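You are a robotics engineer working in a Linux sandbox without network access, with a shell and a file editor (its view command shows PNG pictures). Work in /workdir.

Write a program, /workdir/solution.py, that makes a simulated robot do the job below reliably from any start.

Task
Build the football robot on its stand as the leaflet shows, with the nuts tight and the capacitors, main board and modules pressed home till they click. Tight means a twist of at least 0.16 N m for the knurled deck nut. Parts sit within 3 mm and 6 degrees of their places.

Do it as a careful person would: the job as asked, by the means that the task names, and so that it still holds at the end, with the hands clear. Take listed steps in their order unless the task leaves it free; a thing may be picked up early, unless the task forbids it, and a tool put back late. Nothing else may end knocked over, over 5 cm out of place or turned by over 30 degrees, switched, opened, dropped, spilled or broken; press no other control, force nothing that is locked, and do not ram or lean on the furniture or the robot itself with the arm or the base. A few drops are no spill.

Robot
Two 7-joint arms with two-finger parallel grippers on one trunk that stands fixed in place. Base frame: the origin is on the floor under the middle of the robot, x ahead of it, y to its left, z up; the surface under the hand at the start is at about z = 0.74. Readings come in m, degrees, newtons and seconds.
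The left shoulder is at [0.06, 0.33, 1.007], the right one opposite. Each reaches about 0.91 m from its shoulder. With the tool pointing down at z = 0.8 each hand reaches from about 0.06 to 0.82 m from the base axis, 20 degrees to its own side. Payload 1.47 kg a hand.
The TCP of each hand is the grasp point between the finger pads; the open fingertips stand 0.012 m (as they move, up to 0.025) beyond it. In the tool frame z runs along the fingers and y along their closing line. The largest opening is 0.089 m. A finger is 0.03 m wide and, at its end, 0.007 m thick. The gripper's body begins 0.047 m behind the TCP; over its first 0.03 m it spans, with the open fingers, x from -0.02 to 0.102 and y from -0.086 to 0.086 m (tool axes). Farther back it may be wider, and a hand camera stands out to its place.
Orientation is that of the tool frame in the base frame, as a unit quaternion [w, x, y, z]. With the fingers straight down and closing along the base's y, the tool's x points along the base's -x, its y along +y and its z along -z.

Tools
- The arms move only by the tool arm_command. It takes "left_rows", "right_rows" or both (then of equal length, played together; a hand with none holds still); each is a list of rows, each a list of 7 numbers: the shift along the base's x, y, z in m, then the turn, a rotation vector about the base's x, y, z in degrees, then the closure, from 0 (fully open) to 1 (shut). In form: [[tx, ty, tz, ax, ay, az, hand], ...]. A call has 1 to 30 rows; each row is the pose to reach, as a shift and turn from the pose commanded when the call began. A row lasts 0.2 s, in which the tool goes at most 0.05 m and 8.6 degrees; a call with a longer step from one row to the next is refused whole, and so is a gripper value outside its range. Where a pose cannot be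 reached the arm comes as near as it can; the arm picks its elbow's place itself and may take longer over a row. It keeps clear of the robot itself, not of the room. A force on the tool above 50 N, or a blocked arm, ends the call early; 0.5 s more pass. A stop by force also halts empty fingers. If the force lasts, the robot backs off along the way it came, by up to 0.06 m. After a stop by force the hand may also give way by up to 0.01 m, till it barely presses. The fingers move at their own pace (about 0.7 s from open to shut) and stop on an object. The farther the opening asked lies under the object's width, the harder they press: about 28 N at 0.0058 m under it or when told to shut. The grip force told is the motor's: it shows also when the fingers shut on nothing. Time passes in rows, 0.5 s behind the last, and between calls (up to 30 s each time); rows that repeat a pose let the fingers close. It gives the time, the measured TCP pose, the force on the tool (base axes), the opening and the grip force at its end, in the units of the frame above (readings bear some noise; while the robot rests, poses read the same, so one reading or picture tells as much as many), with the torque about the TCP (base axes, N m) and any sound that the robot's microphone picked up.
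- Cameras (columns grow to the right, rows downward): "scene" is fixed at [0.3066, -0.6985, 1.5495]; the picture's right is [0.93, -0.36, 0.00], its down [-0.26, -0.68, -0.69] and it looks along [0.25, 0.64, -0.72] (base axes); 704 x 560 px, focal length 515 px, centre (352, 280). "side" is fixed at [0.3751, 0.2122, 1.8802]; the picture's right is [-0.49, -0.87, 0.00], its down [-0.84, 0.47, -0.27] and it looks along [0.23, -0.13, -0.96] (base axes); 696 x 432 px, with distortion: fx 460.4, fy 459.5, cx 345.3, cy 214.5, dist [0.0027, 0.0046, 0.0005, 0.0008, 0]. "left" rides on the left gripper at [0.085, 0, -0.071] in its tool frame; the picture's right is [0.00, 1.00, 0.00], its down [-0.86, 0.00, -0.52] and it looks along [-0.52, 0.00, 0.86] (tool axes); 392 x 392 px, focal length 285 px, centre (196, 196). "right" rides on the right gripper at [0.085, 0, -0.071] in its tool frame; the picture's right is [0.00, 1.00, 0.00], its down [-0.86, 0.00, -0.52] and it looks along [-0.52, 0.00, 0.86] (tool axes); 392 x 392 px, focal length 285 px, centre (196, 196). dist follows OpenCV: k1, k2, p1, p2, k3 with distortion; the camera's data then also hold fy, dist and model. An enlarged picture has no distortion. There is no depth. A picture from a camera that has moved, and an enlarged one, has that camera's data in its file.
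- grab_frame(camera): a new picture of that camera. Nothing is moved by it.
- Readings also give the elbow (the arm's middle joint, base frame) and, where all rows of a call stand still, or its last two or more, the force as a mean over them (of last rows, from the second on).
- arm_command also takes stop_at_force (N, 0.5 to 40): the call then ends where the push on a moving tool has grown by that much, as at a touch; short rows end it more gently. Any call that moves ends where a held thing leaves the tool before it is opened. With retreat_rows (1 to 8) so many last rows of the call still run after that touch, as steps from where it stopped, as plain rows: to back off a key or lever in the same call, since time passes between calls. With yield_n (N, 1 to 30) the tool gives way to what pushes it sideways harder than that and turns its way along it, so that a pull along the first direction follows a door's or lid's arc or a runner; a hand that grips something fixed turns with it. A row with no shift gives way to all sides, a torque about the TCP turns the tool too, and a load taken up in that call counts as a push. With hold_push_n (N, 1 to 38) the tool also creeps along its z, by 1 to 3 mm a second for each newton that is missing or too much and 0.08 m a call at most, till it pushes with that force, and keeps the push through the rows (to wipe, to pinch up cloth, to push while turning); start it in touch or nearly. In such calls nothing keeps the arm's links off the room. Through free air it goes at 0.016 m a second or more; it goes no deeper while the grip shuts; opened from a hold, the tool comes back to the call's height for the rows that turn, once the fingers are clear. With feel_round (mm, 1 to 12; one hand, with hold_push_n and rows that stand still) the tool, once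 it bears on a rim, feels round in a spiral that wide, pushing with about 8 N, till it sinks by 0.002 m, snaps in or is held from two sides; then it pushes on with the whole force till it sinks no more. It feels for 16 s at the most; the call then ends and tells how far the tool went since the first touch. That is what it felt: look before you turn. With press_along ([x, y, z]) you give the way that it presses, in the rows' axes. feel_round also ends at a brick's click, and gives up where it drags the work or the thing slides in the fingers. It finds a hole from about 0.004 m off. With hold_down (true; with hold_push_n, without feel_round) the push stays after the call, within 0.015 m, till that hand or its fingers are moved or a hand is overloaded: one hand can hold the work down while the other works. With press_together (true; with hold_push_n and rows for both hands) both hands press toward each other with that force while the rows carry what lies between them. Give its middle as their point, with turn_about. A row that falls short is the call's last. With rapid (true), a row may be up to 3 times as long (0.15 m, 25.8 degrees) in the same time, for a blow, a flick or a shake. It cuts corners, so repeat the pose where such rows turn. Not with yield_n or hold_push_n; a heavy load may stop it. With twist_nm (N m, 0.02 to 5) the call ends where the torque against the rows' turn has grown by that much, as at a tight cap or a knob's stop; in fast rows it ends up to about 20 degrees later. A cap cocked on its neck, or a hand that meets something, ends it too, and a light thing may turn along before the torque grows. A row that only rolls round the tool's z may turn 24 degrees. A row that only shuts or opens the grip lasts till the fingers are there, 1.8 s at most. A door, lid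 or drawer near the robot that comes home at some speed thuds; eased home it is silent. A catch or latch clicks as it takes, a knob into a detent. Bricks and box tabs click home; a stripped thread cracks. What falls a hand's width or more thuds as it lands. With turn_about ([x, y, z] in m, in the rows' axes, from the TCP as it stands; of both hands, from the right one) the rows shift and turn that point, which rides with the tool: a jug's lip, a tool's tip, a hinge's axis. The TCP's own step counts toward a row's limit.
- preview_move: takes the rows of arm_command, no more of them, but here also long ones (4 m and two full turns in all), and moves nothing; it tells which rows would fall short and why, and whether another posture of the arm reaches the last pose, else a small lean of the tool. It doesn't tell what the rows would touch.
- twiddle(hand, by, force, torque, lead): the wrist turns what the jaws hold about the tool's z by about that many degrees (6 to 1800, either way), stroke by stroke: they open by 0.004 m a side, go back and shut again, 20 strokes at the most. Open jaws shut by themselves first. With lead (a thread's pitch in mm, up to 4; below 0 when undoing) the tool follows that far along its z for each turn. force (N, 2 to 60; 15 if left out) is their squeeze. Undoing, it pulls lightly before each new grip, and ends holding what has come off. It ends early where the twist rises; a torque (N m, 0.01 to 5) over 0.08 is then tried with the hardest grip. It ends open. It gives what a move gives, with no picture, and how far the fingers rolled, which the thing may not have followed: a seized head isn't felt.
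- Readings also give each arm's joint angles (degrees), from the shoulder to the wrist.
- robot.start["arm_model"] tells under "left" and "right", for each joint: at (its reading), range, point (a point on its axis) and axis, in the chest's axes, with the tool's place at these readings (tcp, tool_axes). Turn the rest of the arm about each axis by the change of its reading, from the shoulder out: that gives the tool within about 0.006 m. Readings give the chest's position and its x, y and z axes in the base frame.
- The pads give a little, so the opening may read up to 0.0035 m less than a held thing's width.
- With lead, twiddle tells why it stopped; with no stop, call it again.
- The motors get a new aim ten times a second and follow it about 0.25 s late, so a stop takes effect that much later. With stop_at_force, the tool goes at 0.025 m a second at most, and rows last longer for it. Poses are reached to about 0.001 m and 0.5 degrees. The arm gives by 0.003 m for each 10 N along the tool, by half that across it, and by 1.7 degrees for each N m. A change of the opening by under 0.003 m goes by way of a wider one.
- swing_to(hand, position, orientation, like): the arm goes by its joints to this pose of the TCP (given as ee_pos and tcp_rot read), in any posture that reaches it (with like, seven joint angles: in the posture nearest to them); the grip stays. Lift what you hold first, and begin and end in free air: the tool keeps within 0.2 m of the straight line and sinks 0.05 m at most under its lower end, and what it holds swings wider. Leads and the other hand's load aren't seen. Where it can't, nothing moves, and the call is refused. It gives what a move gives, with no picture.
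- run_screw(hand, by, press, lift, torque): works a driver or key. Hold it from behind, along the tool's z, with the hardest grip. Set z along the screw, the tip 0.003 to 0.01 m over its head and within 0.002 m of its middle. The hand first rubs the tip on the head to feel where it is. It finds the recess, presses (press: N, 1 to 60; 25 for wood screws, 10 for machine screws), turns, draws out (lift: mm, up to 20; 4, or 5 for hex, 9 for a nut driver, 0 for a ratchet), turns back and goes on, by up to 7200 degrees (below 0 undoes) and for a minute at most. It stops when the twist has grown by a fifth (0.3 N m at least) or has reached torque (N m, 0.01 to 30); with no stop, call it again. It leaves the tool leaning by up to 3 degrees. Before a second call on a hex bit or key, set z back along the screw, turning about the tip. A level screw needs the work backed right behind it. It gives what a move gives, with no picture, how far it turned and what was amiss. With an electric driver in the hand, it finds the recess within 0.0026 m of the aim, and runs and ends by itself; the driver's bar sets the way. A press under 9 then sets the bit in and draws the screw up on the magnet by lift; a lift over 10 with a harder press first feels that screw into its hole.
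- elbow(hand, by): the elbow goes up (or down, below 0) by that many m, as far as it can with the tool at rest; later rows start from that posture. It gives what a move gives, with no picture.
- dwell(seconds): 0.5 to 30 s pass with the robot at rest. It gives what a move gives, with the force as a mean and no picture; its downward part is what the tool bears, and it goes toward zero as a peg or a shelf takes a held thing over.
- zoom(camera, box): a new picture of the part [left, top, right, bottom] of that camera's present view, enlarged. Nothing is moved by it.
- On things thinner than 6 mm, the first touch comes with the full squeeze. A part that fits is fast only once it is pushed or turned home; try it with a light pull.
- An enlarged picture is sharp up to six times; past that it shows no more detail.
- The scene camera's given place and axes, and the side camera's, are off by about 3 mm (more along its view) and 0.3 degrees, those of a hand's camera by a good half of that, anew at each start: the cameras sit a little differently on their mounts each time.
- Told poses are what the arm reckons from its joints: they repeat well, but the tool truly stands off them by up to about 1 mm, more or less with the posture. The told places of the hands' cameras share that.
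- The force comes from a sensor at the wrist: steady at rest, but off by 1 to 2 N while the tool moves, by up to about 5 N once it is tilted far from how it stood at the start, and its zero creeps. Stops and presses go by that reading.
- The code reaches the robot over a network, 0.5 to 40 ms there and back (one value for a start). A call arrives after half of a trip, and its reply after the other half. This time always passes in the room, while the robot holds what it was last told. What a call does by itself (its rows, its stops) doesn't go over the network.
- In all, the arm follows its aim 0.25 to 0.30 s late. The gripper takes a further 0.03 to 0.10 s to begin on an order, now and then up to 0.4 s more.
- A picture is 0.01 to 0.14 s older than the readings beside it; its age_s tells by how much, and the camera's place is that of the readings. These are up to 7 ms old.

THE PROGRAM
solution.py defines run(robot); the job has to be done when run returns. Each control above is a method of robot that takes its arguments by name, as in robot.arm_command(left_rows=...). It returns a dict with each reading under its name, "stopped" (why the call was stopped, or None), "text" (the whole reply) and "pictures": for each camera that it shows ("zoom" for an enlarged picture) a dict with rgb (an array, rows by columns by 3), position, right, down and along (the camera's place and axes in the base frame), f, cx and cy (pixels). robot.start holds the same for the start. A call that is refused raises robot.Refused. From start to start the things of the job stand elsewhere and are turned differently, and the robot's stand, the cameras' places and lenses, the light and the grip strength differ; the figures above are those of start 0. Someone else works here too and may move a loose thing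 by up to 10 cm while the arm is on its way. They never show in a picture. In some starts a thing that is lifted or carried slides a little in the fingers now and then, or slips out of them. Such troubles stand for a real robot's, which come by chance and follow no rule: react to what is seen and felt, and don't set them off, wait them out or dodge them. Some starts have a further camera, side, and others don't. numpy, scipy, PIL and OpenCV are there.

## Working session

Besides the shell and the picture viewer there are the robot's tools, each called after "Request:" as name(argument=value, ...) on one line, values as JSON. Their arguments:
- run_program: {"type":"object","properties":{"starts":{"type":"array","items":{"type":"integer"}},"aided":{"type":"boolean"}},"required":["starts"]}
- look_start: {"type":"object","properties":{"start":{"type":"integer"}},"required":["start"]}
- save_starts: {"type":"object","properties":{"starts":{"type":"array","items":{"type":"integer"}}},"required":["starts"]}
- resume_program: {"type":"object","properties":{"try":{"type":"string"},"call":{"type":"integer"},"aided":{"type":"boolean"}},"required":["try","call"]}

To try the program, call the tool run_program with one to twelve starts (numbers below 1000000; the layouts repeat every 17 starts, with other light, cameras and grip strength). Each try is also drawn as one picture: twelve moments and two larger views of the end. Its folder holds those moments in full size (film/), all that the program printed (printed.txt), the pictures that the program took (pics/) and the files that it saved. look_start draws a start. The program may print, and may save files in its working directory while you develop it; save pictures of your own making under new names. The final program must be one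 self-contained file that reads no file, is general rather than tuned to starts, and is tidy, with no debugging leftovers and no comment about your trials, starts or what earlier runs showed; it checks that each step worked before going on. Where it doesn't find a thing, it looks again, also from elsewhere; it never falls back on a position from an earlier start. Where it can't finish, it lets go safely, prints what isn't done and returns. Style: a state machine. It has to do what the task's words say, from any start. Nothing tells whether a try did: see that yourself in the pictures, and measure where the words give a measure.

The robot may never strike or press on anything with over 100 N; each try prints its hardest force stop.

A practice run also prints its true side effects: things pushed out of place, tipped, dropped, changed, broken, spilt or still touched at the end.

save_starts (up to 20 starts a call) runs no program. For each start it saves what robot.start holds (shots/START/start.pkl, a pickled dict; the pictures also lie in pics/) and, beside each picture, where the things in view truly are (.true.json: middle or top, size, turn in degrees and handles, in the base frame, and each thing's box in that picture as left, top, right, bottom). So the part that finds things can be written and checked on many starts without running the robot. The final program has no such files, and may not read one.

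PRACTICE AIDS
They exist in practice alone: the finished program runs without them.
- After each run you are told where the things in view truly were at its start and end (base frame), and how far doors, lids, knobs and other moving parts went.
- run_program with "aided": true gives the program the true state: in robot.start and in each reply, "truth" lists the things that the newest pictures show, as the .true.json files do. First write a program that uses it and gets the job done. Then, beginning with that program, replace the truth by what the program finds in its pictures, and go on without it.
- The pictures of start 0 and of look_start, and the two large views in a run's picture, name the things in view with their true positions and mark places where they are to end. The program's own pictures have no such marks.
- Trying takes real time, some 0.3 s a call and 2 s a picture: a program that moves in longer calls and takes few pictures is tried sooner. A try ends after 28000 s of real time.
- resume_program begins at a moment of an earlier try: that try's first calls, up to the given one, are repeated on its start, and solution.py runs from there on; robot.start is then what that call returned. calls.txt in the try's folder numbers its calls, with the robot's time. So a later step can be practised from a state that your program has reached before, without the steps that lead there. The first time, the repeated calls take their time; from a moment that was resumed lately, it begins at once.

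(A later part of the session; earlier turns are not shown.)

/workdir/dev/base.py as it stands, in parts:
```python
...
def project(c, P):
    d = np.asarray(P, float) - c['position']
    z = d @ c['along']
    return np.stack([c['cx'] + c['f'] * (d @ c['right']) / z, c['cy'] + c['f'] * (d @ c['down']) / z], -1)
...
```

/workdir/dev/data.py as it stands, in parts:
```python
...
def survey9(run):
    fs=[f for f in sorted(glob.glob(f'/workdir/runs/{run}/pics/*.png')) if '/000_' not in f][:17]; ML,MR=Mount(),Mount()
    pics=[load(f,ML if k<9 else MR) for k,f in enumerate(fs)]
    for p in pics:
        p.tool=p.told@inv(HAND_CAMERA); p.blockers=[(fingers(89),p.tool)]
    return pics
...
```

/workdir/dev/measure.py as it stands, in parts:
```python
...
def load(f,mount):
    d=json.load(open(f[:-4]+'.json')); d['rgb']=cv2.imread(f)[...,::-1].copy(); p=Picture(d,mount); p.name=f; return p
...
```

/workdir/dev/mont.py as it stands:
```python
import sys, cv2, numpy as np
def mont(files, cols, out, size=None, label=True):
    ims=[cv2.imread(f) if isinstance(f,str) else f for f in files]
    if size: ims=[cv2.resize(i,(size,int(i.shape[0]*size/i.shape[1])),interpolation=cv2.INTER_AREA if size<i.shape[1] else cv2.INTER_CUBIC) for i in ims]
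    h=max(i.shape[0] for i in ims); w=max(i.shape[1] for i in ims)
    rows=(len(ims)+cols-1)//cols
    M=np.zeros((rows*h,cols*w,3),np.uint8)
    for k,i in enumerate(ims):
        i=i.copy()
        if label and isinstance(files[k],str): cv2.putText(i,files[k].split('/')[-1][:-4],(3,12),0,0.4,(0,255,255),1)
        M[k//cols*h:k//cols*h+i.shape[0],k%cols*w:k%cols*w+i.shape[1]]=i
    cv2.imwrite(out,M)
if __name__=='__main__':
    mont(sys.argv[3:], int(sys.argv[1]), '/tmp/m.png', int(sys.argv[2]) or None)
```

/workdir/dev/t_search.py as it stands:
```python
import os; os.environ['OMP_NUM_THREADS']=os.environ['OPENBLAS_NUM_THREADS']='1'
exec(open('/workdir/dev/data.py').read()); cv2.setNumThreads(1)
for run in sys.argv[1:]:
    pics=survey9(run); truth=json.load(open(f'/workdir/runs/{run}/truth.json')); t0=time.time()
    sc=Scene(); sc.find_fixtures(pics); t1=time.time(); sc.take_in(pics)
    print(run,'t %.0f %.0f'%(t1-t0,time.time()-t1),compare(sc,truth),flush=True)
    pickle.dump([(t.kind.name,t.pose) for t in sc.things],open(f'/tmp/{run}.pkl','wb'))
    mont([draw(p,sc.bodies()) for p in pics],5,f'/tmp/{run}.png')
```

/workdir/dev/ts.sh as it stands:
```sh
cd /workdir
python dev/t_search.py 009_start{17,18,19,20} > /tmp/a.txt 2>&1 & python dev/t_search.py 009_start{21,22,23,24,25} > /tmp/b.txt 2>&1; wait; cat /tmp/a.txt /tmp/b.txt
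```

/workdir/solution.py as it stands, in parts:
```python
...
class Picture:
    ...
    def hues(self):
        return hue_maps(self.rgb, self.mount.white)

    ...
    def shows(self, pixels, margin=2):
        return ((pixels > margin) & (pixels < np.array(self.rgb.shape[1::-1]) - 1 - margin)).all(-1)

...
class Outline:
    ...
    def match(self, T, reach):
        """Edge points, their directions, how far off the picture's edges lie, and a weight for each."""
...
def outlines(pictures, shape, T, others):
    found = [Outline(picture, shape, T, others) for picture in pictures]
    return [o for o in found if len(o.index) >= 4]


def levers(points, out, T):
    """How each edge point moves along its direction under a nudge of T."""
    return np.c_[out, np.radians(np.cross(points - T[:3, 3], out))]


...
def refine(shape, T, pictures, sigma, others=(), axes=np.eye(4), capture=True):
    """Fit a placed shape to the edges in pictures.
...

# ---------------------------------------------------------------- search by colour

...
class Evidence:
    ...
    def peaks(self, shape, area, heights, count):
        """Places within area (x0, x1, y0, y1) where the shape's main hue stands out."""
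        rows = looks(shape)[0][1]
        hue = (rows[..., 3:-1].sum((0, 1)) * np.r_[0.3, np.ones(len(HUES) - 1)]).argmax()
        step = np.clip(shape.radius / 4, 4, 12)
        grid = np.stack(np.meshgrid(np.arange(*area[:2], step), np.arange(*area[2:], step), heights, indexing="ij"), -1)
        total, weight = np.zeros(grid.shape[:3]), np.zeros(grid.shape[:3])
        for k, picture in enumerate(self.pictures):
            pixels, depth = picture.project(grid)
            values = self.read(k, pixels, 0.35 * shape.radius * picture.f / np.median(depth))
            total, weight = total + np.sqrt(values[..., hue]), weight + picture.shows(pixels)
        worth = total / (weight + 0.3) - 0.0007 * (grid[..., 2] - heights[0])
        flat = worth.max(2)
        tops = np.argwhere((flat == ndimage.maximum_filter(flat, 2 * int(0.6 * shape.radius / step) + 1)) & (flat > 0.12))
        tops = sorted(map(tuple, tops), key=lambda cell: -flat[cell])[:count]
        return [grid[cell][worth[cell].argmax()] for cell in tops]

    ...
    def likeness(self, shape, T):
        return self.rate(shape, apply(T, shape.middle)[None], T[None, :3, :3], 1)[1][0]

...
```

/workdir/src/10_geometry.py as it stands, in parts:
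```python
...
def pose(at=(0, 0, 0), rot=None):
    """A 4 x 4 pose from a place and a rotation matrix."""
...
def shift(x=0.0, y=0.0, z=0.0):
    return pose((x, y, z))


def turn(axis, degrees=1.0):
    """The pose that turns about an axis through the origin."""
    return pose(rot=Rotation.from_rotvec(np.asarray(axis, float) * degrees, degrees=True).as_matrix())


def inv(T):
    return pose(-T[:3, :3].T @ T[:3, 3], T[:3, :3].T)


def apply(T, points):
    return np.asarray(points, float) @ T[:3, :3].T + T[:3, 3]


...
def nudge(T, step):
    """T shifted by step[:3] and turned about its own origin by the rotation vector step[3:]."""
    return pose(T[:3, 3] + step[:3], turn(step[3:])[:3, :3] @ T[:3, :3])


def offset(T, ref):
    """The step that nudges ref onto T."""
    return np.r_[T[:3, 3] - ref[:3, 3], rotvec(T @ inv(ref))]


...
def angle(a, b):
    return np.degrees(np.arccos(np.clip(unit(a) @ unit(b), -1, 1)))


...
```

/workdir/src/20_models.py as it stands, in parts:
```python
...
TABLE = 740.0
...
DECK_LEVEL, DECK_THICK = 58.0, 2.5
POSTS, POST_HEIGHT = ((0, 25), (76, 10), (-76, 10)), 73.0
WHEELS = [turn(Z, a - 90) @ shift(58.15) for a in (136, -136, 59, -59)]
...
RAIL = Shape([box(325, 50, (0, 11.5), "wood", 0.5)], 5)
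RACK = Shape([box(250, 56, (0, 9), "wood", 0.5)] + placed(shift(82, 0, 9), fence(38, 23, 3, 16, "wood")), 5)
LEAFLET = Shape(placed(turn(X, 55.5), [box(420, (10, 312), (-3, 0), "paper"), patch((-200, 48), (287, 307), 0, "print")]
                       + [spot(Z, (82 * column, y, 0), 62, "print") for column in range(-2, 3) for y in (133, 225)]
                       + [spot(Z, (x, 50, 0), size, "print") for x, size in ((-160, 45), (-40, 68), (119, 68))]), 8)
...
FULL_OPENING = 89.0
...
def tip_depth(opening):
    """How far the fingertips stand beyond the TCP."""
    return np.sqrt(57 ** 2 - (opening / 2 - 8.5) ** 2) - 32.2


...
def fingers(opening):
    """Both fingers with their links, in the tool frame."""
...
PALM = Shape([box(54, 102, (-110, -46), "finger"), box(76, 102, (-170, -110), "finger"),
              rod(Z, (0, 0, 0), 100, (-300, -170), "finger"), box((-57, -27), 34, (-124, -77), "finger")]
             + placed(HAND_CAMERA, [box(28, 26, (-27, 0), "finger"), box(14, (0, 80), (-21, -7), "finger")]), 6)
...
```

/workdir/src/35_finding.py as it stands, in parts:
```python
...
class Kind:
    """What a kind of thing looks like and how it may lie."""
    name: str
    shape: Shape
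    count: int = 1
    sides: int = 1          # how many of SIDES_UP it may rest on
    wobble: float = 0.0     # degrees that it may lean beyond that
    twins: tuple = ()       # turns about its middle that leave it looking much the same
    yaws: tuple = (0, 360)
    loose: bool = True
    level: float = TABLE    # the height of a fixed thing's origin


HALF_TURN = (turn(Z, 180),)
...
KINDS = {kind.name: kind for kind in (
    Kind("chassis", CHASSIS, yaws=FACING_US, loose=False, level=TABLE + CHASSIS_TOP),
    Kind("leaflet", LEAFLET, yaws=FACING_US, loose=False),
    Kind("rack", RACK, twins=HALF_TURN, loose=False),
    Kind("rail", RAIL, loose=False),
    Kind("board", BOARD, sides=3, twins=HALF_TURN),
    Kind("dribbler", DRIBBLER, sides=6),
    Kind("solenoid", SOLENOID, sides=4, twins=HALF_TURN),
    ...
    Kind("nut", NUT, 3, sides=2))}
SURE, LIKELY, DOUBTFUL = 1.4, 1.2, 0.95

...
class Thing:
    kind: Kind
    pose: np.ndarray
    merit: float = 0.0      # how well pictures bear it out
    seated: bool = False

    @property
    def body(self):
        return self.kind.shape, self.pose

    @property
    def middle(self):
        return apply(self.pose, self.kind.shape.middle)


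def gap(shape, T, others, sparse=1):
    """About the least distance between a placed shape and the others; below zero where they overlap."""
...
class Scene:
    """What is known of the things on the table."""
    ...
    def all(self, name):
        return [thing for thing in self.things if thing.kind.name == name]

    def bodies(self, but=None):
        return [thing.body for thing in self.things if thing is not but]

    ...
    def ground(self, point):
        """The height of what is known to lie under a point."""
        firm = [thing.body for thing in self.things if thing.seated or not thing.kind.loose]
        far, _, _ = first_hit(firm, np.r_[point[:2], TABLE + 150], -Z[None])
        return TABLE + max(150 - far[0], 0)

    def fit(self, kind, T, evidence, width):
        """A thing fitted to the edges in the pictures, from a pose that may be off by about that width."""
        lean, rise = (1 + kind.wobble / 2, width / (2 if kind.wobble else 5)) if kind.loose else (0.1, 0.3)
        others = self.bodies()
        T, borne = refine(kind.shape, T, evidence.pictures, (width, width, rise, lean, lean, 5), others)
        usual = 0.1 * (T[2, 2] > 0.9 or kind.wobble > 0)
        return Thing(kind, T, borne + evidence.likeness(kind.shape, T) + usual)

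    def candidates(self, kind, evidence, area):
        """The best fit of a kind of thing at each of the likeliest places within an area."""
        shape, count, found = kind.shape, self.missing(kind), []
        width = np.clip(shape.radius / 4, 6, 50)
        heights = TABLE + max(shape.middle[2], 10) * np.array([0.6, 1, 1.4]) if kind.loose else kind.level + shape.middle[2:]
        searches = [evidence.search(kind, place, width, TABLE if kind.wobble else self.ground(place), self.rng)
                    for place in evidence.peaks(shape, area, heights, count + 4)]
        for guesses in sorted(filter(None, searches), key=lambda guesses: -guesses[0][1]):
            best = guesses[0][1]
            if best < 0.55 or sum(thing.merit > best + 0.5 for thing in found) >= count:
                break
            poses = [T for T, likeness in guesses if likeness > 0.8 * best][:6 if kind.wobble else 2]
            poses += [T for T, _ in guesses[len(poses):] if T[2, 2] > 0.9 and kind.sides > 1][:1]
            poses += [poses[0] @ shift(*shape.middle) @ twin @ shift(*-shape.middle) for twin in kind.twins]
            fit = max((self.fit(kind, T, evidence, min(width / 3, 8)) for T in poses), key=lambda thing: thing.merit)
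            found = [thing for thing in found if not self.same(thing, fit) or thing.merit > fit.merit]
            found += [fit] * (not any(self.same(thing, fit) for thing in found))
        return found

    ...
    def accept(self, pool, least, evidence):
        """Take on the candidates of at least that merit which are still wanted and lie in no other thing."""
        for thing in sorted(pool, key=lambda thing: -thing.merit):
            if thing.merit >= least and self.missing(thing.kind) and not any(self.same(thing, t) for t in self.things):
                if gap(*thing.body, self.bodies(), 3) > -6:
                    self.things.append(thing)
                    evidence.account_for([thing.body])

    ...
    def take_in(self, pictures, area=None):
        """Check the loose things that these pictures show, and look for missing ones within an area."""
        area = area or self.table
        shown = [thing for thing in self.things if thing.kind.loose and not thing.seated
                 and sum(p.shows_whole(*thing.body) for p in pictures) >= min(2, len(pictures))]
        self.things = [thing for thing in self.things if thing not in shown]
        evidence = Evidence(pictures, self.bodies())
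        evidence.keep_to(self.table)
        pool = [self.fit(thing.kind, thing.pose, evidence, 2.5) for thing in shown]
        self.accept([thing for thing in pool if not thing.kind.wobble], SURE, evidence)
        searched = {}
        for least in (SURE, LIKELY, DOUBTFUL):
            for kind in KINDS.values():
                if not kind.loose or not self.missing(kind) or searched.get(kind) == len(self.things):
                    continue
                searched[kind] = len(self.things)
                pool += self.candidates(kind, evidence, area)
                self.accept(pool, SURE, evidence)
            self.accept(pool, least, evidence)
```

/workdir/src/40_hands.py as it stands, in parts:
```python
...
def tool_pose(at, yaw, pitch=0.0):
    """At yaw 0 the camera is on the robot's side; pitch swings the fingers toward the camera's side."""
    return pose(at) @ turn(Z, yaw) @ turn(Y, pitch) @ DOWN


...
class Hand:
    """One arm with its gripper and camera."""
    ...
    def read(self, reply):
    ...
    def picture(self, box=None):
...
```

View /tmp/m.png

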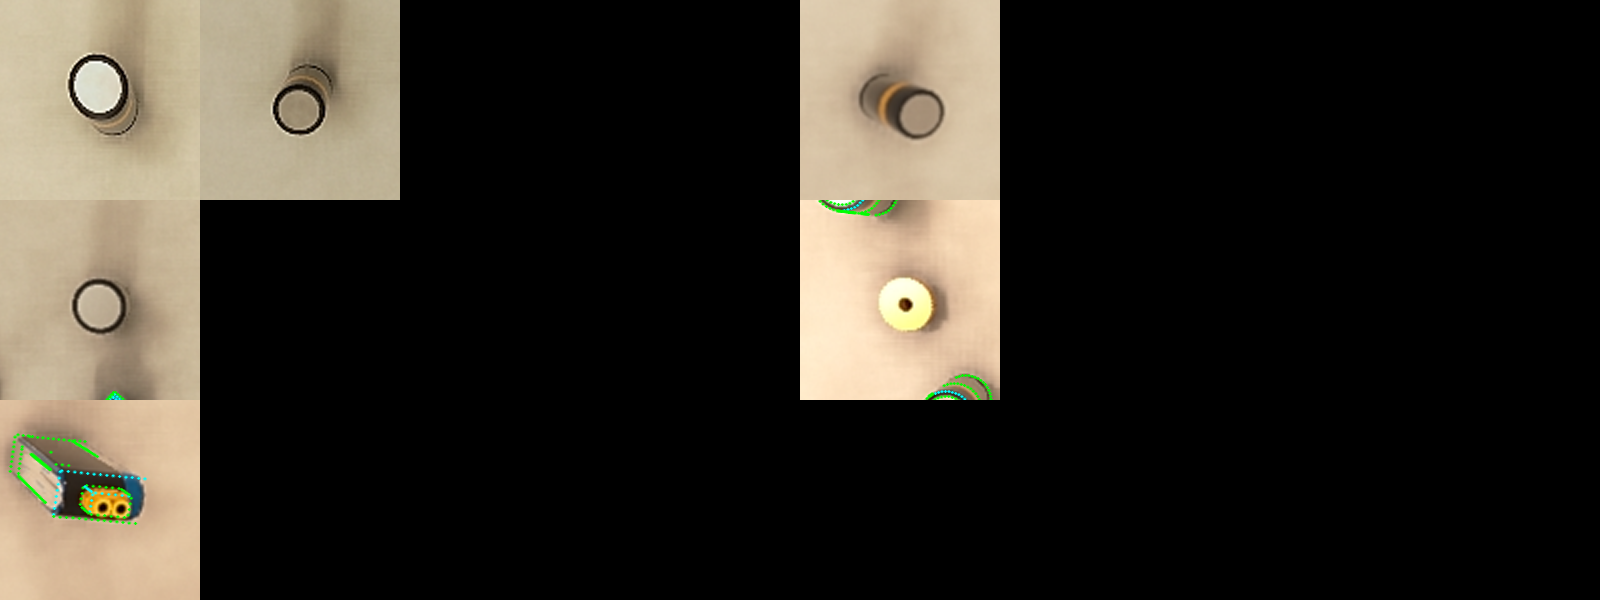

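```bash
cd /workdir && python - <<'E'
s=open('src/30_vision.py').read()
s=s.replace("0.35 * shape.radius * picture.f / np.median(depth[shown])","0.35 * size * picture.f / np.median(depth[shown])")
s=s.replace("        step = np.clip(shape.radius / 4, 4, 12)\n","        size = min(shape.radius, 90)\n        step = np.clip(size / 4, 4, 12)\n")
s=s.replace("flat = score.max(2)\n","flat = score.max(2) + 1e-7 * grid[..., 0, :2] @ (1, 0.37)\n").replace("2 * int(0.6 * shape.radius / step) + 1)) & (flat > 0.1))","2 * int(0.6 * size / step) + 1)) & (flat > 0.08))")
s=s.replace("def search(self, kind, place, width, ground, rng):","def search(self, kind, place, width, ground, rng, rounds=6):")
s=s.replace("for level, keep in ((0, 40), (0, 24), (0, 16), (1, 12), (1, 9), (1, 7)):","for level, keep in ((0, 40), (0, 24), (0, 16), (1, 12), (1, 9), (1, 7))[:rounds]:")
s=s.replace("count = 260 * kind.sides * (3 if wobble else 1)","count = (260 if rounds > 1 else 100) * kind.sides * (3 if wobble else 1)")
open('src/30_vision.py','w').write(s)
s=open('src/35_finding.py').read()
a=s.index("        searches = [evidence.search("); b=s.index("        for guesses in sorted(")
s=s[:a]+'''
        def search(place, rounds):
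            return evidence.search(kind, place, width, TABLE if kind.wobble else self.ground(place), self.rng, rounds)

        places = evidence.peaks(shape, area, heights, 10 + 2 * count)
        rough = [max((likeness for _, likeness in search(place, 1)), default=0) for place in places]
        searches = [search(places[k], 6) for k in np.argsort(rough)[::-1][:count + 2] if rough[k]]
'''+s[b:]
s=s.replace('''Kind("leaflet", LEAFLET, yaws''','''Kind("leaflet", LEAFLET, twins=(shift(82), shift(-82)), yaws''').replace("# turns about its middle that","# moves about its middle that")
open('src/35_finding.py','w').write(s)
E
cat > /tmp/t.py <<'E'
exec(open('/workdir/dev/data.py').read())
C=np.array([[255,255,255],[255,0,0],[255,128,0],[255,255,0],[0,255,0],[0,80,255],[120,70,30],[60,60,60],[255,0,255]],float)
ims=[]
pics=survey9('009_start17'); ks=(1,3,5,7)
ims+=[pics[k].rgb[...,::-1] for k in ks]+[np.clip(pics[k].hues@C,0,255).astype(np.uint8)[...,::-1] for k in ks]
for k in ks:
    p=pics[k]; w=table_colour(p.rgb,p.shows_table((330,880,-600,600))); uv=p.project(np.array([[520,y,751.] for y in range(100,400,20)]))[0]; uv=uv[p.shows(uv)].astype(int)
    c=np.median(p.rgb[uv[:,1],uv[:,0]],0)/w; print(w,c,cv2.cvtColor(c[None,None].astype(np.float32),cv2.COLOR_RGB2HSV),(c.max()-c.min())/(c.max()+.15))
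mont(ims,8,'/tmp/m.png',220)
E
python /tmp/t.py 2>&1 | grep -v Warn; bash dev/ts.sh
```

```text
  return _methods._mean(a, axis=axis, dtype=dtype,
  ret = um.true_divide(
[236. 209. 171.] [nan nan nan] [[[nan nan nan]]] nan
[242. 215. 177.] [0.98 0.8  0.57] [[[34.01  0.42  0.98]]] 0.36423479591605556
[235. 211. 173.] [0.95 0.76 0.55] [[[31.78  0.43  0.95]]] 0.3676635670604005
[247. 222. 182.] [0.92 0.73 0.53] [[[30.68  0.43  0.92]]] 0.36866359447004615
009_start17 t 16 41 chassis 1.30 leaflet 1.42 rack 1.39 rail 1.14 [ 762. -323.  746.] 92, board 1.66 dribbler 1.74 solenoid 1.40 deck 1.65 sleeve 1.78 1.65 1.59 gyro 1.76 radio 1.82 battery 1.40 BAD [ 671. -445.  795.] d 1 tilt 1/0 dy -11, drive 1.60 1.57 1.56 BAD [433. 408. 760.] d 7 tilt 86/95 dy 0, 1.36 capacitor 1.61 1.42 nut 1.68 1.58 1.40
009_start18 t 7 35 chassis 1.47 leaflet 1.34 rack 1.39 rail 1.36 board 1.73 dribbler 1.72 solenoid 1.35 deck 1.60 sleeve 1.59 1.56 1.55 gyro 1.73 radio 1.74 battery 1.02 BAD [ 283. -122.  795.] d 577 tilt 0/90 dy -10, drive 1.62 1.49 1.41 1.38 capacitor 1.50 1.41 nut 1.48 1.35 1.10
009_start19 t 6 24 chassis 1.40 leaflet 1.41 rack 1.42 rail 1.23 board 1.72 dribbler 1.70 solenoid 1.56 deck 1.71 sleeve 1.68 1.40 1.34 gyro 1.84 radio 1.82 battery 1.34 BAD [ 813. -229.  795.] d 4 tilt 2/0 dy 10, drive 1.68 1.60 BAD [431. 394. 772.] d 7 tilt 74/76 dy 0, 1.60 1.47 BAD [435.  38. 769.] d 7 tilt 78/95 dy 0, capacitor 1.53 1.36 nut 1.64 1.62 1.55
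009_start20 t 7 24 chassis 1.44 leaflet 1.12 [797. -89. 872.] -91, rack 1.50 rail 1.38 board 1.71 dribbler 1.71 solenoid 1.52 deck 1.54 sleeve 1.60 1.59 1.54 gyro 1.80 radio 1.76 battery 1.32 drive 1.63 1.57 BAD [544. 468. 764.] d 9 tilt 90/95 dy 0, 1.54 1.54 capacitor 1.50 1.45 nut 1.58 1.45 1.36
009_start21 t 13 36 chassis 1.37 leaflet 1.36 rack 1.34 rail 1.15 [ 694. -356.  746.] -90, board 1.74 dribbler 1.66 solenoid 1.36 deck 1.63 sleeve 1.70 1.66 1.47 gyro 1.78 radio 1.75 battery 1.24 drive 1.62 1.60 1.54 1.52 capacitor 1.48 1.45 nut 1.48 1.42 1.02
009_start22 t 6 22 chassis 1.46 leaflet 1.35 rack 1.43 rail 1.22 board 1.75 dribbler 1.75 solenoid 1.60 deck 1.67 sleeve 1.66 1.53 1.50 gyro 1.82 radio 1.81 battery 1.39 BAD [ 625. -583.  795.] d 3 tilt 0/0 dy -179, drive 1.61 BAD [465. 374. 763.] d 7 tilt 89/95 dy 0, 1.59 1.53 1.43 capacitor 1.55 1.55 nut 1.68 1.48 1.17 BAD [ 649. -603.  751.] d 198 tilt 90/0 dy 0,
009_start23 t 7 29 chassis 1.46 leaflet 1.32 rack 1.40 rail 1.34 board 1.66 dribbler 1.61 solenoid 1.48 deck 1.62 sleeve 1.46 1.40 1.39 gyro 1.71 radio 1.74 battery 1.23 BAD [ 782. -196.  795.] d 1 tilt 0/0 dy 179, drive 1.63 1.57 1.56 1.53 capacitor 1.47 1.38 nut 1.58 1.53 1.25 BAD [ 881. -257.  751.] d 203 tilt 90/0 dy 0,
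009_start24 t 8 35 chassis 1.36 leaflet 1.28 rack 1.44 rail 1.48 board 1.74 dribbler 1.61 solenoid 1.47 deck 1.73 sleeve 1.71 1.62 1.60 gyro 1.84 radio 1.75 battery 1.42 drive 1.59 BAD [367. 265. 758.] d 7 tilt 89/96 dy 0, 1.57 1.56 1.69 capacitor 1.48 1.46 nut 1.33 1.25 1.05
009_start25 t 7 28 chassis 1.40 leaflet 1.36 rack 1.43 rail 1.33 board 1.73 dribbler 1.71 solenoid 1.50 deck 1.67 sleeve 1.67 1.65 1.61 gyro 1.83 radio 1.76 battery 1.36 BAD [ 509. -275.  795.] d 2 tilt 1/0 dy 178, drive 1.65 1.59 1.47 1.35 capacitor 1.57 1.56 nut 1.55 1.53 1.32
```

View /tmp/m.png

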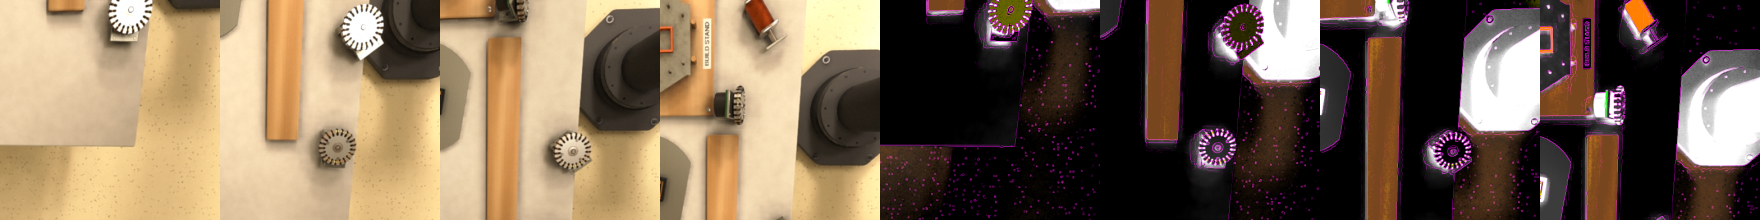

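```bash
cd /workdir && python - <<'E'
s=open('src/35_finding.py').read()
s=s.replace('''    Kind("rack", RACK, twins=HALF_TURN, loose=False),
    Kind("rail", RAIL, loose=False),
''','''    Kind("rail", RAIL, loose=False),
    Kind("rack", RACK, twins=HALF_TURN, loose=False),
''')
s=s.replace('''    merit: float = 0.0      # how well pictures bear it out
''','''    borne: float = 0.0      # the share of its edges that pictures bore out
    merit: float = 0.0      # that, and how well its colours matched
''')
s=s.replace('''        usual = 0.1 * (T[2, 2] > 0.9 or kind.wobble > 0)
        return Thing(kind, T, borne + evidence.likeness(kind.shape, T) + usual)
''','''        return self.rated(Thing(kind, T, borne), evidence)

    @staticmethod
    def rated(thing, evidence):
        usual = thing.pose[2, 2] > 0.9 or thing.kind.wobble > 0
        thing.merit = thing.borne + evidence.likeness(*thing.body) + 0.1 * usual
        return thing
''')
s=s.replace('''                if gap(*thing.body, self.bodies(), 3) > -6:''','''                if self.rated(thing, evidence).merit >= least and gap(*thing.body, self.bodies(), 3) > -6:''')
s=s.replace("SURE, LIKELY, DOUBTFUL = 1.4, 1.2, 0.95","SURE, LIKELY, DOUBTFUL = 1.36, 1.2, 0.95")
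open('src/35_finding.py','w').write(s)
E
bash dev/ts.sh | grep -o "^009_start..\|[a-z]* MISSING\|[a-z]* [0-9. ]*BAD[^,]*" | tr '\n' ' '; echo; ls runs/005_start13/pics | grep png | tr '\n' ' '; python dev/mont.py 6 300 $(ls runs/005_start13/pics/*zoom.png | head -18)
```

```text
009_start17 battery 1.39 BAD [ 671. -445.  795.] d 1 tilt 1/0 dy -12 009_start18 009_start19 battery 1.35 BAD [ 813. -229.  795.] d 4 tilt 2/0 dy 10 009_start20 drive 1.65 1.62 1.57 1.56 BAD [544. 469. 764.] d 8 tilt 91/95 dy 0 009_start21 009_start22 sleeve 1.54 1.54 1.00 BAD [ 625. -372.  781.] d 15 tilt 0/0 dy 0 battery 1.38 BAD [ 625. -584.  795.] d 3 tilt 0/0 dy -180 nut MISSING 009_start23 battery 1.23 BAD [ 782. -195.  795.] d 1 tilt 0/0 dy -179 nut 1.58 1.57 1.28 BAD [ 880. -256.  751.] d 202 tilt 90/0 dy 0 009_start24 009_start25 battery 1.37 BAD [ 509. -275.  795.] d 2 tilt 1/0 dy 179 nut MISSING 
000_left.png 000_right.png 000_scene.png 000_side.png 004_zoom.png 006_zoom.png 009_zoom.png 011_zoom.png 015_zoom.png 018_zoom.png 020_zoom.png 023_zoom.png 025_zoom.png 029_zoom.png 031_zoom.png 034_zoom.png 036_zoom.png 039_zoom.png 041_zoom.png 043_zoom.png 047_zoom.png 050_zoom.png 052_zoom.png 056_zoom.png 058_zoom.png 061_zoom.png 063_zoom.png 065_zoom.png 067_zoom.png 070_right.png 072_right.png 073_zoom.png 074_zoom.png 075_zoom.png 076_zoom.png 077_zoom.png 078_zoom.png 079_zoom.png 080_zoom.png 081_zoom.png 082_zoom.png 083_zoom.png 084_zoom.png 
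```

View /tmp/m.png

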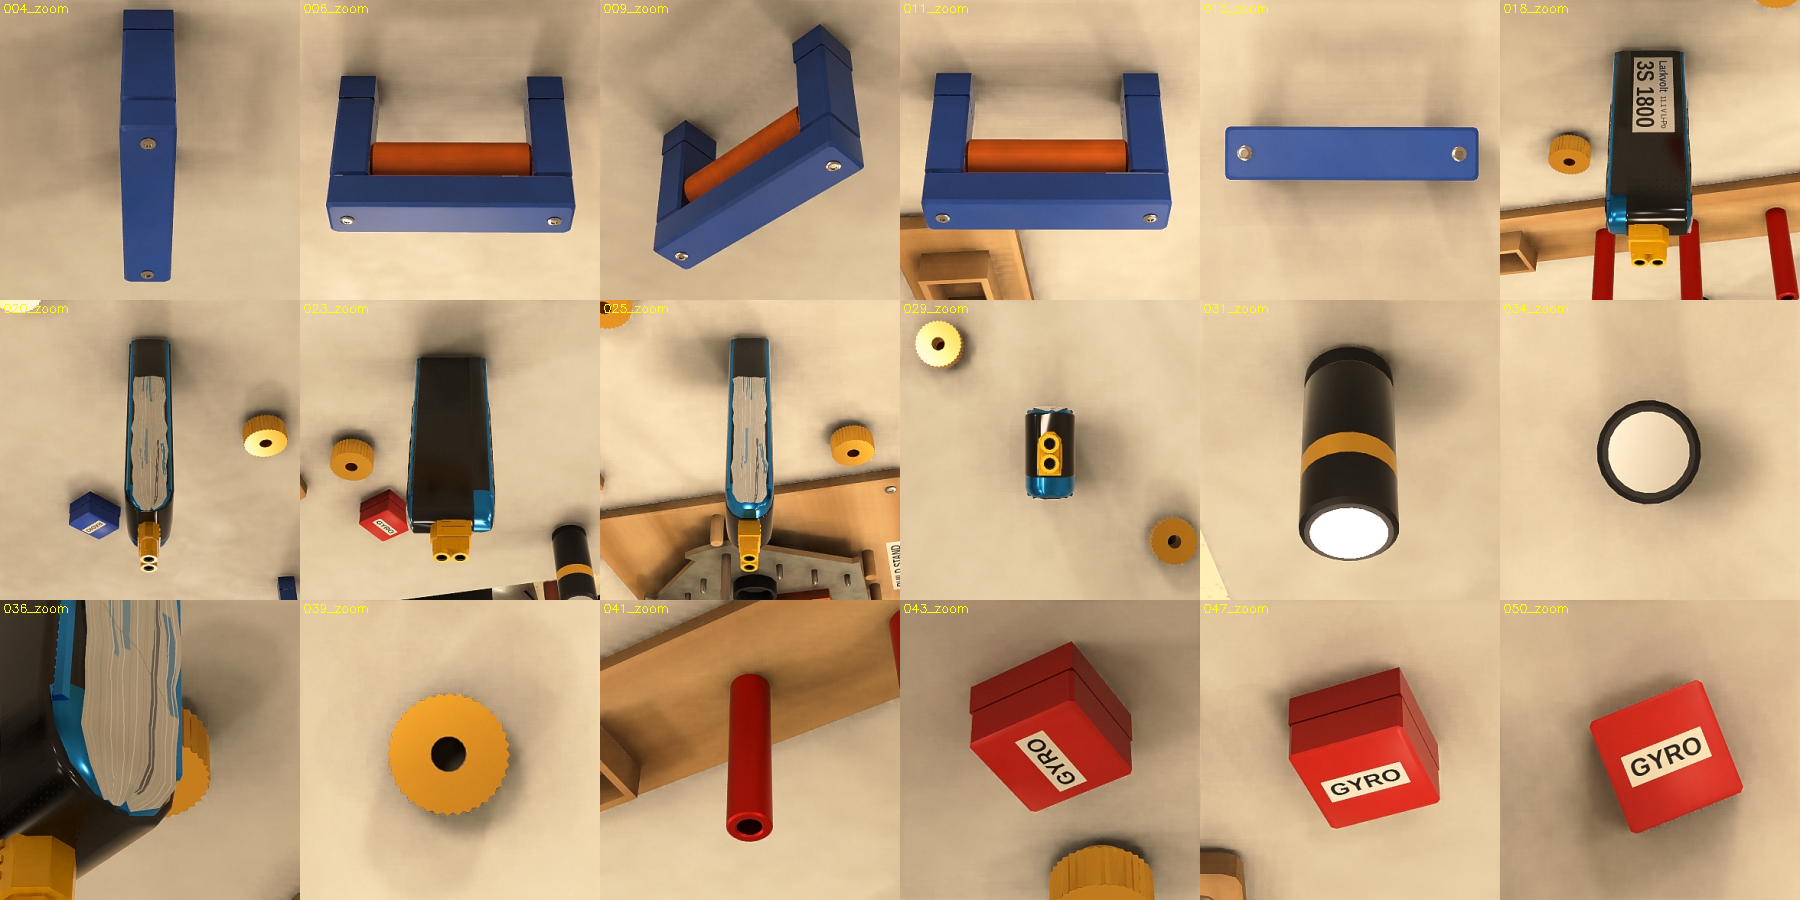

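```bash
cd /workdir && python - <<'E'
s=open('src/35_finding.py').read()
s=s.replace('''    def fit(self, kind, T, evidence, width):
        """A thing fitted to the edges in the pictures, from a pose that may be off by about that width."""
        lean, rise = (1 + kind.wobble / 2, width / (2 if kind.wobble else 5)) if kind.loose else (0.1, 0.3)
        others = self.bodies()
        T, borne = refine(kind.shape, T, evidence.pictures, (width, width, rise, lean, lean, 5), others)
        return self.rated(Thing(kind, T, borne), evidence)
''','''    def fit(self, kind, poses, evidence, width):
        """The best fit to the edges in the pictures, from poses that may be off by about that width."""
        lean, rise = (1 + kind.wobble / 2, width / (2 if kind.wobble else 5)) if kind.loose else (0.1, 0.3)
        sigma, middle = (width, width, rise, lean, lean, 5), pose(kind.shape.middle)

        def best(starts):
            fits = [Thing(kind, *refine(kind.shape, T, evidence.pictures, sigma, self.bodies())) for T in starts]
            return max((self.rated(thing, evidence) for thing in fits), key=lambda thing: thing.merit)

        thing = best(poses)
        twin = best([thing.pose @ middle @ move @ inv(middle) for move in kind.twins]) if kind.twins else thing
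        return max(thing, twin, key=lambda thing: thing.merit)
''')
a=s.index("            poses += [poses[0] @ shift(*shape.middle)"); b=s.index("            found = [thing for thing in found if not self.same")
s=s[:a]+"            fit = self.fit(kind, poses, evidence, min(width / 3, 8))\n"+s[b:]
s=s.replace("self.fit(thing.kind, thing.pose, evidence, 2.5)","self.fit(thing.kind, [thing.pose], evidence, 2.5)")
open('src/35_finding.py','w').write(s)

s=open('src/30_vision.py').read()
s=s.replace('''# ---------------------------------------------------------------- search by colour''','''def calibrate(mount, pictures, shape, T):
    """Fit a camera's mount, and the pose of a level thing that it has seen from several sides."""
    sigma, start = np.array([1.7, 1.7, 1.7, 0.17, 0.17, 0.17, 5, 5, 0.4, 0.1, 0.1, 2]), T
    for reach in (4, 3, 2, 1.5, 1, 1, 0.7, 0.7):
        normal, pull = np.diag(sigma ** -2), -np.r_[offset(mount.error, np.eye(4)), offset(T, start)] / sigma ** 2
        for outline in outlines(pictures, shape, T, ()):
            points, out, found, weight = outline.match(T, reach)
            weight = 0.2 * weight * (1 + (found / max(0.35 * reach, outline.grain)) ** 2) ** -2
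            camera = outline.picture.pose
            lever = np.c_[-levers(points, out, camera) @ np.kron(np.eye(2), camera[:3, :3]), levers(points, out, T)]
            normal, pull = normal + lever.T @ (lever * weight[:, None]), pull + lever.T @ (weight * found)
        step = np.linalg.solve(normal, pull)
        mount.error, T = mount.error @ nudge(np.eye(4), step[:6]), nudge(T, step[6:])
    return T


# ---------------------------------------------------------------- search by colour''')
open('src/30_vision.py','w').write(s)
E
cat > src/50_planning.py <<'E'
# ---------------------------------------------------------------- the leaflet's steps and the grips for them

@dataclasses.dataclass(frozen=True, eq=False)
class Step:
    name: str
    seat: np.ndarray        # in the chassis' frame
    entry: float            # how high over its seat the part begins to engage
    ways: int = 1           # in how many turned ways it fits
    finish: str = "rest"    # or "click", or "screw"


BOARD_SEAT = shift(0, -28, DECK_LEVEL + DECK_THICK)
STEPS = [Step("solenoid", shift(0, -17), 6.8), Step("dribbler", shift(0, -60), 7.2, 2),
         *[Step("drive", T, 7.2) for T in WHEELS],
         *[Step("capacitor", shift(x, 2), 8.2, 24, "click") for x in (34, -34)],
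         *[Step("sleeve", shift(*post), POST_HEIGHT, 24) for post in POSTS],
         Step("deck", shift(z=DECK_LEVEL), POST_HEIGHT - DECK_LEVEL),
         *[Step("nut", shift(*post, DECK_LEVEL + DECK_THICK), 12.5, 24, "screw") for post in POSTS],
         Step("board", BOARD_SEAT, 10.5, 1, "click"),
         Step("gyro", BOARD_SEAT @ shift(33, 0, 13.9), 5.6, 2, "click"),
         Step("radio", BOARD_SEAT @ shift(-33, 0, 13.9), 5.6, 2, "click"),
         Step("battery", shift(0, 68.5), DECK_LEVEL + DECK_THICK)]


@dataclasses.dataclass(frozen=True, eq=False)
class Grip:
    tool: np.ndarray        # the tool's pose in the part's frame
    width: float
    pitch: float
    final: bool             # whether the part can be fitted from it


def grips(centre, width, bite, yaws, final=(0,), pitches=range(-60, 61, 12)):
    """Grips round a point of a part; the fingertips reach beyond that point by the bite."""
    return [Grip(tool_pose(centre, yaw, pitch) @ shift(z=bite - tip_depth(width)), width, pitch, pitch in final)
            for yaw in yaws for pitch in pitches]


ALONG_X, ALONG_Y, ALL_ROUND = (90, 270), (0, 180), range(0, 360, 15)
SLIGHT, STEEP = (-12, 0, 12), range(-108, 109, 12)
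GRIPS = {
    "solenoid": grips((0, 0, 14.9), 24.7, 5, ALONG_X) + grips((0, 0, 14.9), 24.7, 8, ALONG_Y, (), ())
    + [Grip(shift(z=14.9) @ turn(Y, a) @ tool_pose((0, 0, 0), yaw) @ shift(z=6 - tip_depth(24.7)), 24.7, a, False)
       for a in range(-180, 180, 15) for yaw in ALONG_X if a],
    "dribbler": grips((0, 0, 48), 16, 9, ALONG_Y, SLIGHT) + grips((0, 0, 44), 76, 5, ALONG_X, (), STEEP),
    "drive": grips((10.3, 0, 38), 36.4, 10, ALONG_X, SLIGHT, STEEP) + grips((24.1, 0, 21.2), 56.6, 7, ALONG_Y, (), STEEP),
    "capacitor": grips((0, 0, 45), 22, 4, ALL_ROUND, (0,), (0,)) + grips((0, 0, 34), 22, 5, ALL_ROUND, ()),
    "sleeve": grips((0, 0, 50), 12.9, 8, ALL_ROUND, SLIGHT, SLIGHT) + grips((0, 0, 46), 12.9, 4, ALL_ROUND, ()),
    "deck": grips((0, -27.85, 8), 13.9, 4.3, ALONG_Y, (0,), (0,)) + grips((0, -27.85, 9.5), 13.9, 1.5, ALONG_Y, (), (-15, 15)),
    "nut": grips((0, 0, 7), 22.6, 4.5, ALL_ROUND, (0,), (0,)) + grips((0, 0, 8.5), 22.6, 1, ALL_ROUND, ()),
    "board": grips((0, 0, 23), 22.1, 5, ALONG_X + ALONG_Y, (0,), (0,)) + grips((0, 0, 25), 22.1, 2, ALONG_Y, (), (-24, -12, 12, 24)),
    "gyro": grips((0, 0, 10), 22.8, 5, ALONG_X + ALONG_Y, (0,), (0,)) + grips((0, 0, 10), 22.8, 2, ALONG_X + ALONG_Y, ()),
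    "radio": grips((0, 0, 10), 25.8, 5, ALONG_Y, (0,), (0,)) + grips((0, 0, 10), 19.8, 5, ALONG_X, (0,), (0,))
    + grips((0, 0, 10), 25.8, 2, ALONG_Y, ()) + grips((0, 0, 10), 19.8, 2, ALONG_X, ()),
    "battery": grips((0, 0, 84), 18.4, 10, ALONG_Y, SLIGHT, SLIGHT) + grips((0, 0, 62), 18.4, 6, ALONG_Y, ())
    + grips((0, 0, 62), 34.6, 3, ALONG_X, ()),
}
STANDING = {"drive": turn(Y, -13)}
CARRY_LEVEL = TABLE + 125


def lowest(shape, T):
    return apply(T, shape.corners)[:, 2].min()


def hand_gap(tool, opening, others):
    """About how near the fingers and the palm come to other things or to the table."""
    return min(min(gap(shape, tool, others), lowest(shape, tool) - TABLE + 0.7) for shape in (fingers(round(opening)), PALM))


@dataclasses.dataclass
class Plan:
    hand: Hand
    grip: Grip
    opening: float          # of the fingers on their way to the part
    goal: np.ndarray        # the part's pose when it is let go
    final: bool


class Planner:
    """Finds a grip that takes a part to its seat, or else to a place where it can be gripped anew."""

    def __init__(self, scene, hands, thing, step, shunned):
        self.scene, self.hands, self.thing, self.step, self.shunned = scene, hands, thing, step, shunned
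        self.shape, self.grips, self.others = thing.kind.shape, GRIPS[step.name], scene.bodies(thing)
        self.rooms = {}

    def room(self, tool, width, part, play):
        """The best opening for coming to a part or leaving it, and the room that the hand then has."""
        key = (tool.round(1) + 0).tobytes(), width, play
        if key not in self.rooms:
            best = width, min(hand_gap(tool, width, self.others), gap(PALM, tool, [(self.shape, part)]))
            options = []
            for opening in (min(width + extra, FULL_OPENING) for extra in play if best[1] > 0.8):
                room = min(hand_gap(tool @ shift(z=-back), opening, self.others) for back in (0, 20, 45, 80))
                options.append((min(room, best[1] + 2, 0.5 * (opening - width) + 3 * (len(play) == 1)), opening))
                if room > 0.5 * (opening - width):
                    break
            self.rooms[key] = max(options)[::-1] if options else best
        return self.rooms[key]

    def effort(self, hand, part, grip, rise=None):
        """How hard it is to reach a grip, and to lift the part from there; inf if that cannot be done."""
        tool = part @ grip.tool
        if angle(tool[:3, 2], -Z) > 66:
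            return np.inf
        rise = max(CARRY_LEVEL - lowest(self.shape, part), rise or 0)
        strain = max(hand.strain(tool), hand.strain(shift(z=rise) @ tool))
        return strain ** 3 + (angle(tool[:3, 2], -Z) / 50) ** 2 if strain < 1 else np.inf

    def cramp(self, part, grip, play=(16, 10, 6)):
        room = self.room(part @ grip.tool, grip.width, part, play)[1]
        return 1.5 * max(1 - room / 5, 0) ** 2 if room > 0.8 else np.inf

    def picks(self, part, grips):
        """The ways of taking up a part that can be used: their cost, hand and grip."""
        grips = [grip for grip in grips if abs((part @ grip.tool)[2, 1]) < 0.42]
        ways = [(self.effort(hand, part, grip) + abs((part @ grip.tool)[2, 1]), hand, grip)
                for hand in self.hands for grip in grips]
        ways = [(cost + self.cramp(part, grip), hand, grip) for cost, hand, grip in ways if cost < np.inf]
        return sorted((way for way in ways if way[0] < np.inf), key=lambda way: way[0])

    @functools.cached_property
    def fittings(self):
        """For each hand and final grip, the cost of the best way to hold the part at its seat, and that seat."""
        seat, table, efforts = self.scene.all("chassis")[0].pose @ self.step.seat, {}, {}
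        for hand, grip in itertools.product(self.hands, (grip for grip in self.grips if grip.final)):
            ways = []
            for part in (seat @ turn(Z, 360 * k / self.step.ways) for k in range(self.step.ways)):
                key = hand, ((part @ grip.tool).round(1) + 0).tobytes()
                if key not in efforts:
                    cost = self.effort(hand, part, grip, self.step.entry + 30) + abs(grip.pitch) / 25
                    efforts[key] = cost + self.cramp(part, grip, (5,)) if cost < np.inf else cost
                ways.append((efforts[key], part))
            if min(cost for cost, _ in ways) < np.inf:
                table[hand, grip] = min(ways, key=lambda way: way[0])
        return table

    def to_seat(self, part):
        """Cost, hand and grip of the ways that take a part straight to its seat."""
        ways = [(cost + self.fittings[hand, grip][0], hand, grip)
                for cost, hand, grip in self.picks(part, {grip: 0 for _, grip in self.fittings})
                if (hand, grip) in self.fittings]
        return sorted(ways, key=lambda way: way[0])

    def free_places(self):
        """Some places on the table with room round them, near the stand if possible."""
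        x0, _, _, _ = self.scene.table
        stand, here = self.scene.all("chassis")[0].pose[:3, 3], self.thing.middle
        grid = np.array([[x, y, TABLE + 8] for x in np.arange(x0 + 30 + self.shape.radius, 720, 25)
                         for y in np.arange(-500, 501, 25)])
        room = np.min([np.maximum(cKDTree(apply(T, shape.cloud)[:, :2]).query(grid[:, :2])[0], 0)
                       for shape, T in self.others], 0) - self.shape.radius
        cost = (np.maximum(70 - room, 0) / 35) ** 2 + np.abs(grid[:, 0] - 500) / 300 \
            + np.abs(grid[:, 1] - stand[1]) / 700 + np.linalg.norm(grid - here, axis=1) / 1200
        places = []
        for k in np.argsort(cost):
            if room[k] > 12 and len(places) < 7 and all(np.linalg.norm(grid[k] - place) > 110 for _, place in places):
                places.append((cost[k], grid[k]))
        return places

    def by_way_of(self, part, attitude, onward):
        """Plans that put a part down in this attitude, such that there is a way onward from there."""
        picks = self.picks(part, self.grips)
        level = [way for way in picks if angle((attitude @ way[2].tool)[:3, 2], -Z) < 66
                 and abs((attitude @ way[2].tool)[2, 1]) < 0.3]
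        ways = []
        for (cost, place), yaw in itertools.product(self.free_places(), range(0, 360, 20)):
            goal = turn(Z, yaw) @ attitude
            goal = shift(*(place - apply(goal, self.shape.middle))[:2], TABLE - lowest(self.shape, goal)) @ goal
            ways += [(cost + pick + self.effort(hand, goal, grip), hand, grip, goal) for pick, hand, grip in level[:10]]
        checked, after = [], {}
        for cost, hand, grip, goal in sorted(ways, key=lambda way: way[0]):
            if cost == np.inf or (len(checked) >= 6 and cost > checked[0][0]) or len(after) > 25:
                break
            cost += self.cramp(goal, grip, (10,))
            if cost < np.inf and goal.tobytes() not in after:
                after[goal.tobytes()] = min((way[0] for way in onward(goal)), default=np.inf)
            if cost < np.inf and after[goal.tobytes()] < np.inf:
                checked = sorted(checked + [(cost + 0.5 * after[goal.tobytes()], hand, grip, goal)], key=lambda way: way[0])
        return checked

    def plans(self):
        """The plans for the part, best first."""
        part, standing = self.thing.pose, STANDING.get(self.step.name, np.eye(4))

        def plan(hand, grip, goal, final):
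            return Plan(hand, grip, self.room(part @ grip.tool, grip.width, part, (16, 10, 6))[0], goal, final)

        def to_stand(goal):
            return self.picks(goal, [grip for grip in self.grips if angle((standing @ grip.tool)[:3, 2], -Z) < 55])

        for _, hand, grip in self.to_seat(part)[:4]:
            yield plan(hand, grip, self.fittings[hand, grip][1], True)
        for _, hand, grip, goal in self.by_way_of(part, standing, self.to_seat)[:4]:
            yield plan(hand, grip, goal, False)
        for _, hand, grip, goal in self.by_way_of(part, pose(rot=part[:3, :3]), to_stand)[:4]:
            yield plan(hand, grip, goal, False)
E
cat > dev/t_plan.py <<'E'
import os; os.environ['OMP_NUM_THREADS']=os.environ['OPENBLAS_NUM_THREADS']='1'
exec(open('/workdir/dev/data.py').read())
for f in sorted(glob.glob('/workdir/src/[45]*.py')): exec(compile(open(f).read(),f,'exec'))
class R: start=pickle.load(open('/workdir/shots/0/start.pkl','rb'))
hands=[Hand(R,'left'),Hand(R,'right')]
for run in sys.argv[1:]:
    sc=Scene(); sc.things=[Thing(KINDS[n],T) for n,T in pickle.load(open(f'/tmp/{run}.pkl','rb'))]; print(run)
    for step in STEPS:
        th=[t for t in sc.all(step.name) if not t.seated]
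        if not th: continue
        th=th[0]; line=''
        for k in range(4):
            t=time.time(); P=Planner(sc,hands,th,step,()); p=next(P.plans(),None)
            if p is None: line+=f' NO PLAN {th.middle.round(0)} tilt {angle(th.pose[:3,2],Z):.0f} t{time.time()-t:.1f}'; break
            a,b=th.pose@p.grip.tool,p.goal@p.grip.tool
            line+=f" [{p.hand.name[0]} w{p.grip.width:.0f} p{p.grip.pitch} lean {angle(a[:3,2],-Z):.0f}>{angle(b[:3,2],-Z):.0f} room {P.room(a,p.grip.width,th.pose,(16,10,6))[1]:.1f}>{P.room(b,p.grip.width,p.goal,(5,) if p.final else (10,))[1]:.1f} s {p.hand.strain(a):.1f}>{p.hand.strain(b):.1f} t{time.time()-t:.1f}]"
            th.pose=p.goal
            if p.final: break
        th.pose=sc.all('chassis')[0].pose@step.seat; th.seated=True
        print(' ',step.name,line,flush=True)
E
python dev/t_plan.py 009_start17
```

```text
009_start17
  solenoid  [r w25 p0 lean 0>0 room 8.0>1.9 s 0.1>0.6 t0.3]
  dribbler  [r w16 p0 lean 1>0 room 8.0>5.5 s 0.0>0.4 t0.1]
  drive  [l w57 p60 lean 35>47 room 8.0>8.0 s 0.4>0.7 t1.3] [r w36 p0 lean 13>0 room 8.0>4.8 s 0.5>0.8 t0.0]
  drive  [l w57 p-60 lean 34>47 room 8.0>8.0 s 0.7>0.3 t1.0] [l w36 p12 lean 18>12 room 8.0>5.5 s 0.0>0.8 t0.0]
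  drive  NO PLAN [788. 403. 761.] tilt 95 t0.2
  drive  [l w36 p0 lean 13>0 room 8.0>5.5 s 0.4>0.6 t0.2]
  capacitor  [r w22 p0 lean 1>0 room 8.0>2.6 s 0.0>0.6 t0.3]
  capacitor  [r w22 p0 lean 0>0 room 6.9>2.6 s 0.5>0.8 t0.6]
  sleeve  [r w13 p12 lean 12>12 room 8.0>5.5 s 0.7>0.5 t1.0]
  sleeve  [r w13 p12 lean 12>12 room 8.0>5.5 s 0.8>0.3 t1.2]
  sleeve  [r w13 p12 lean 12>12 room 8.0>5.5 s 0.7>0.6 t0.8]
  deck  [l w14 p0 lean 0>0 room 4.4>5.5 s 0.4>0.8 t0.1]
  nut  [r w23 p0 lean 1>0 room 4.0>2.7 s 0.2>0.8 t0.4]
  nut  [r w23 p0 lean 0>0 room 4.3>2.7 s 0.2>0.6 t0.7]
  nut  [r w23 p0 lean 0>0 room 4.2>2.7 s 0.0>0.9 t0.8]
  board  [l w22 p0 lean 0>0 room 8.0>5.5 s 0.7>0.9 t0.0]
  gyro  [r w23 p0 lean 0>0 room 6.5>1.8 s 0.0>0.5 t0.1]
  radio  [r w26 p0 lean 0>0 room 6.8>1.9 s 0.7>0.7 t0.0]
  battery  [r w35 p12 lean 11>11 room 8.0>8.0 s 0.3>0.0 t2.9] [r w35 p0 lean 1>1 room 8.0>8.0 s 0.0>0.0 t4.5] [r w35 p0 lean 1>1 room 8.0>8.0 s 0.0>0.0 t4.4] [r w35 p0 lean 1>1 room 8.0>8.0 s 0.0>0.0 t4.9]
```

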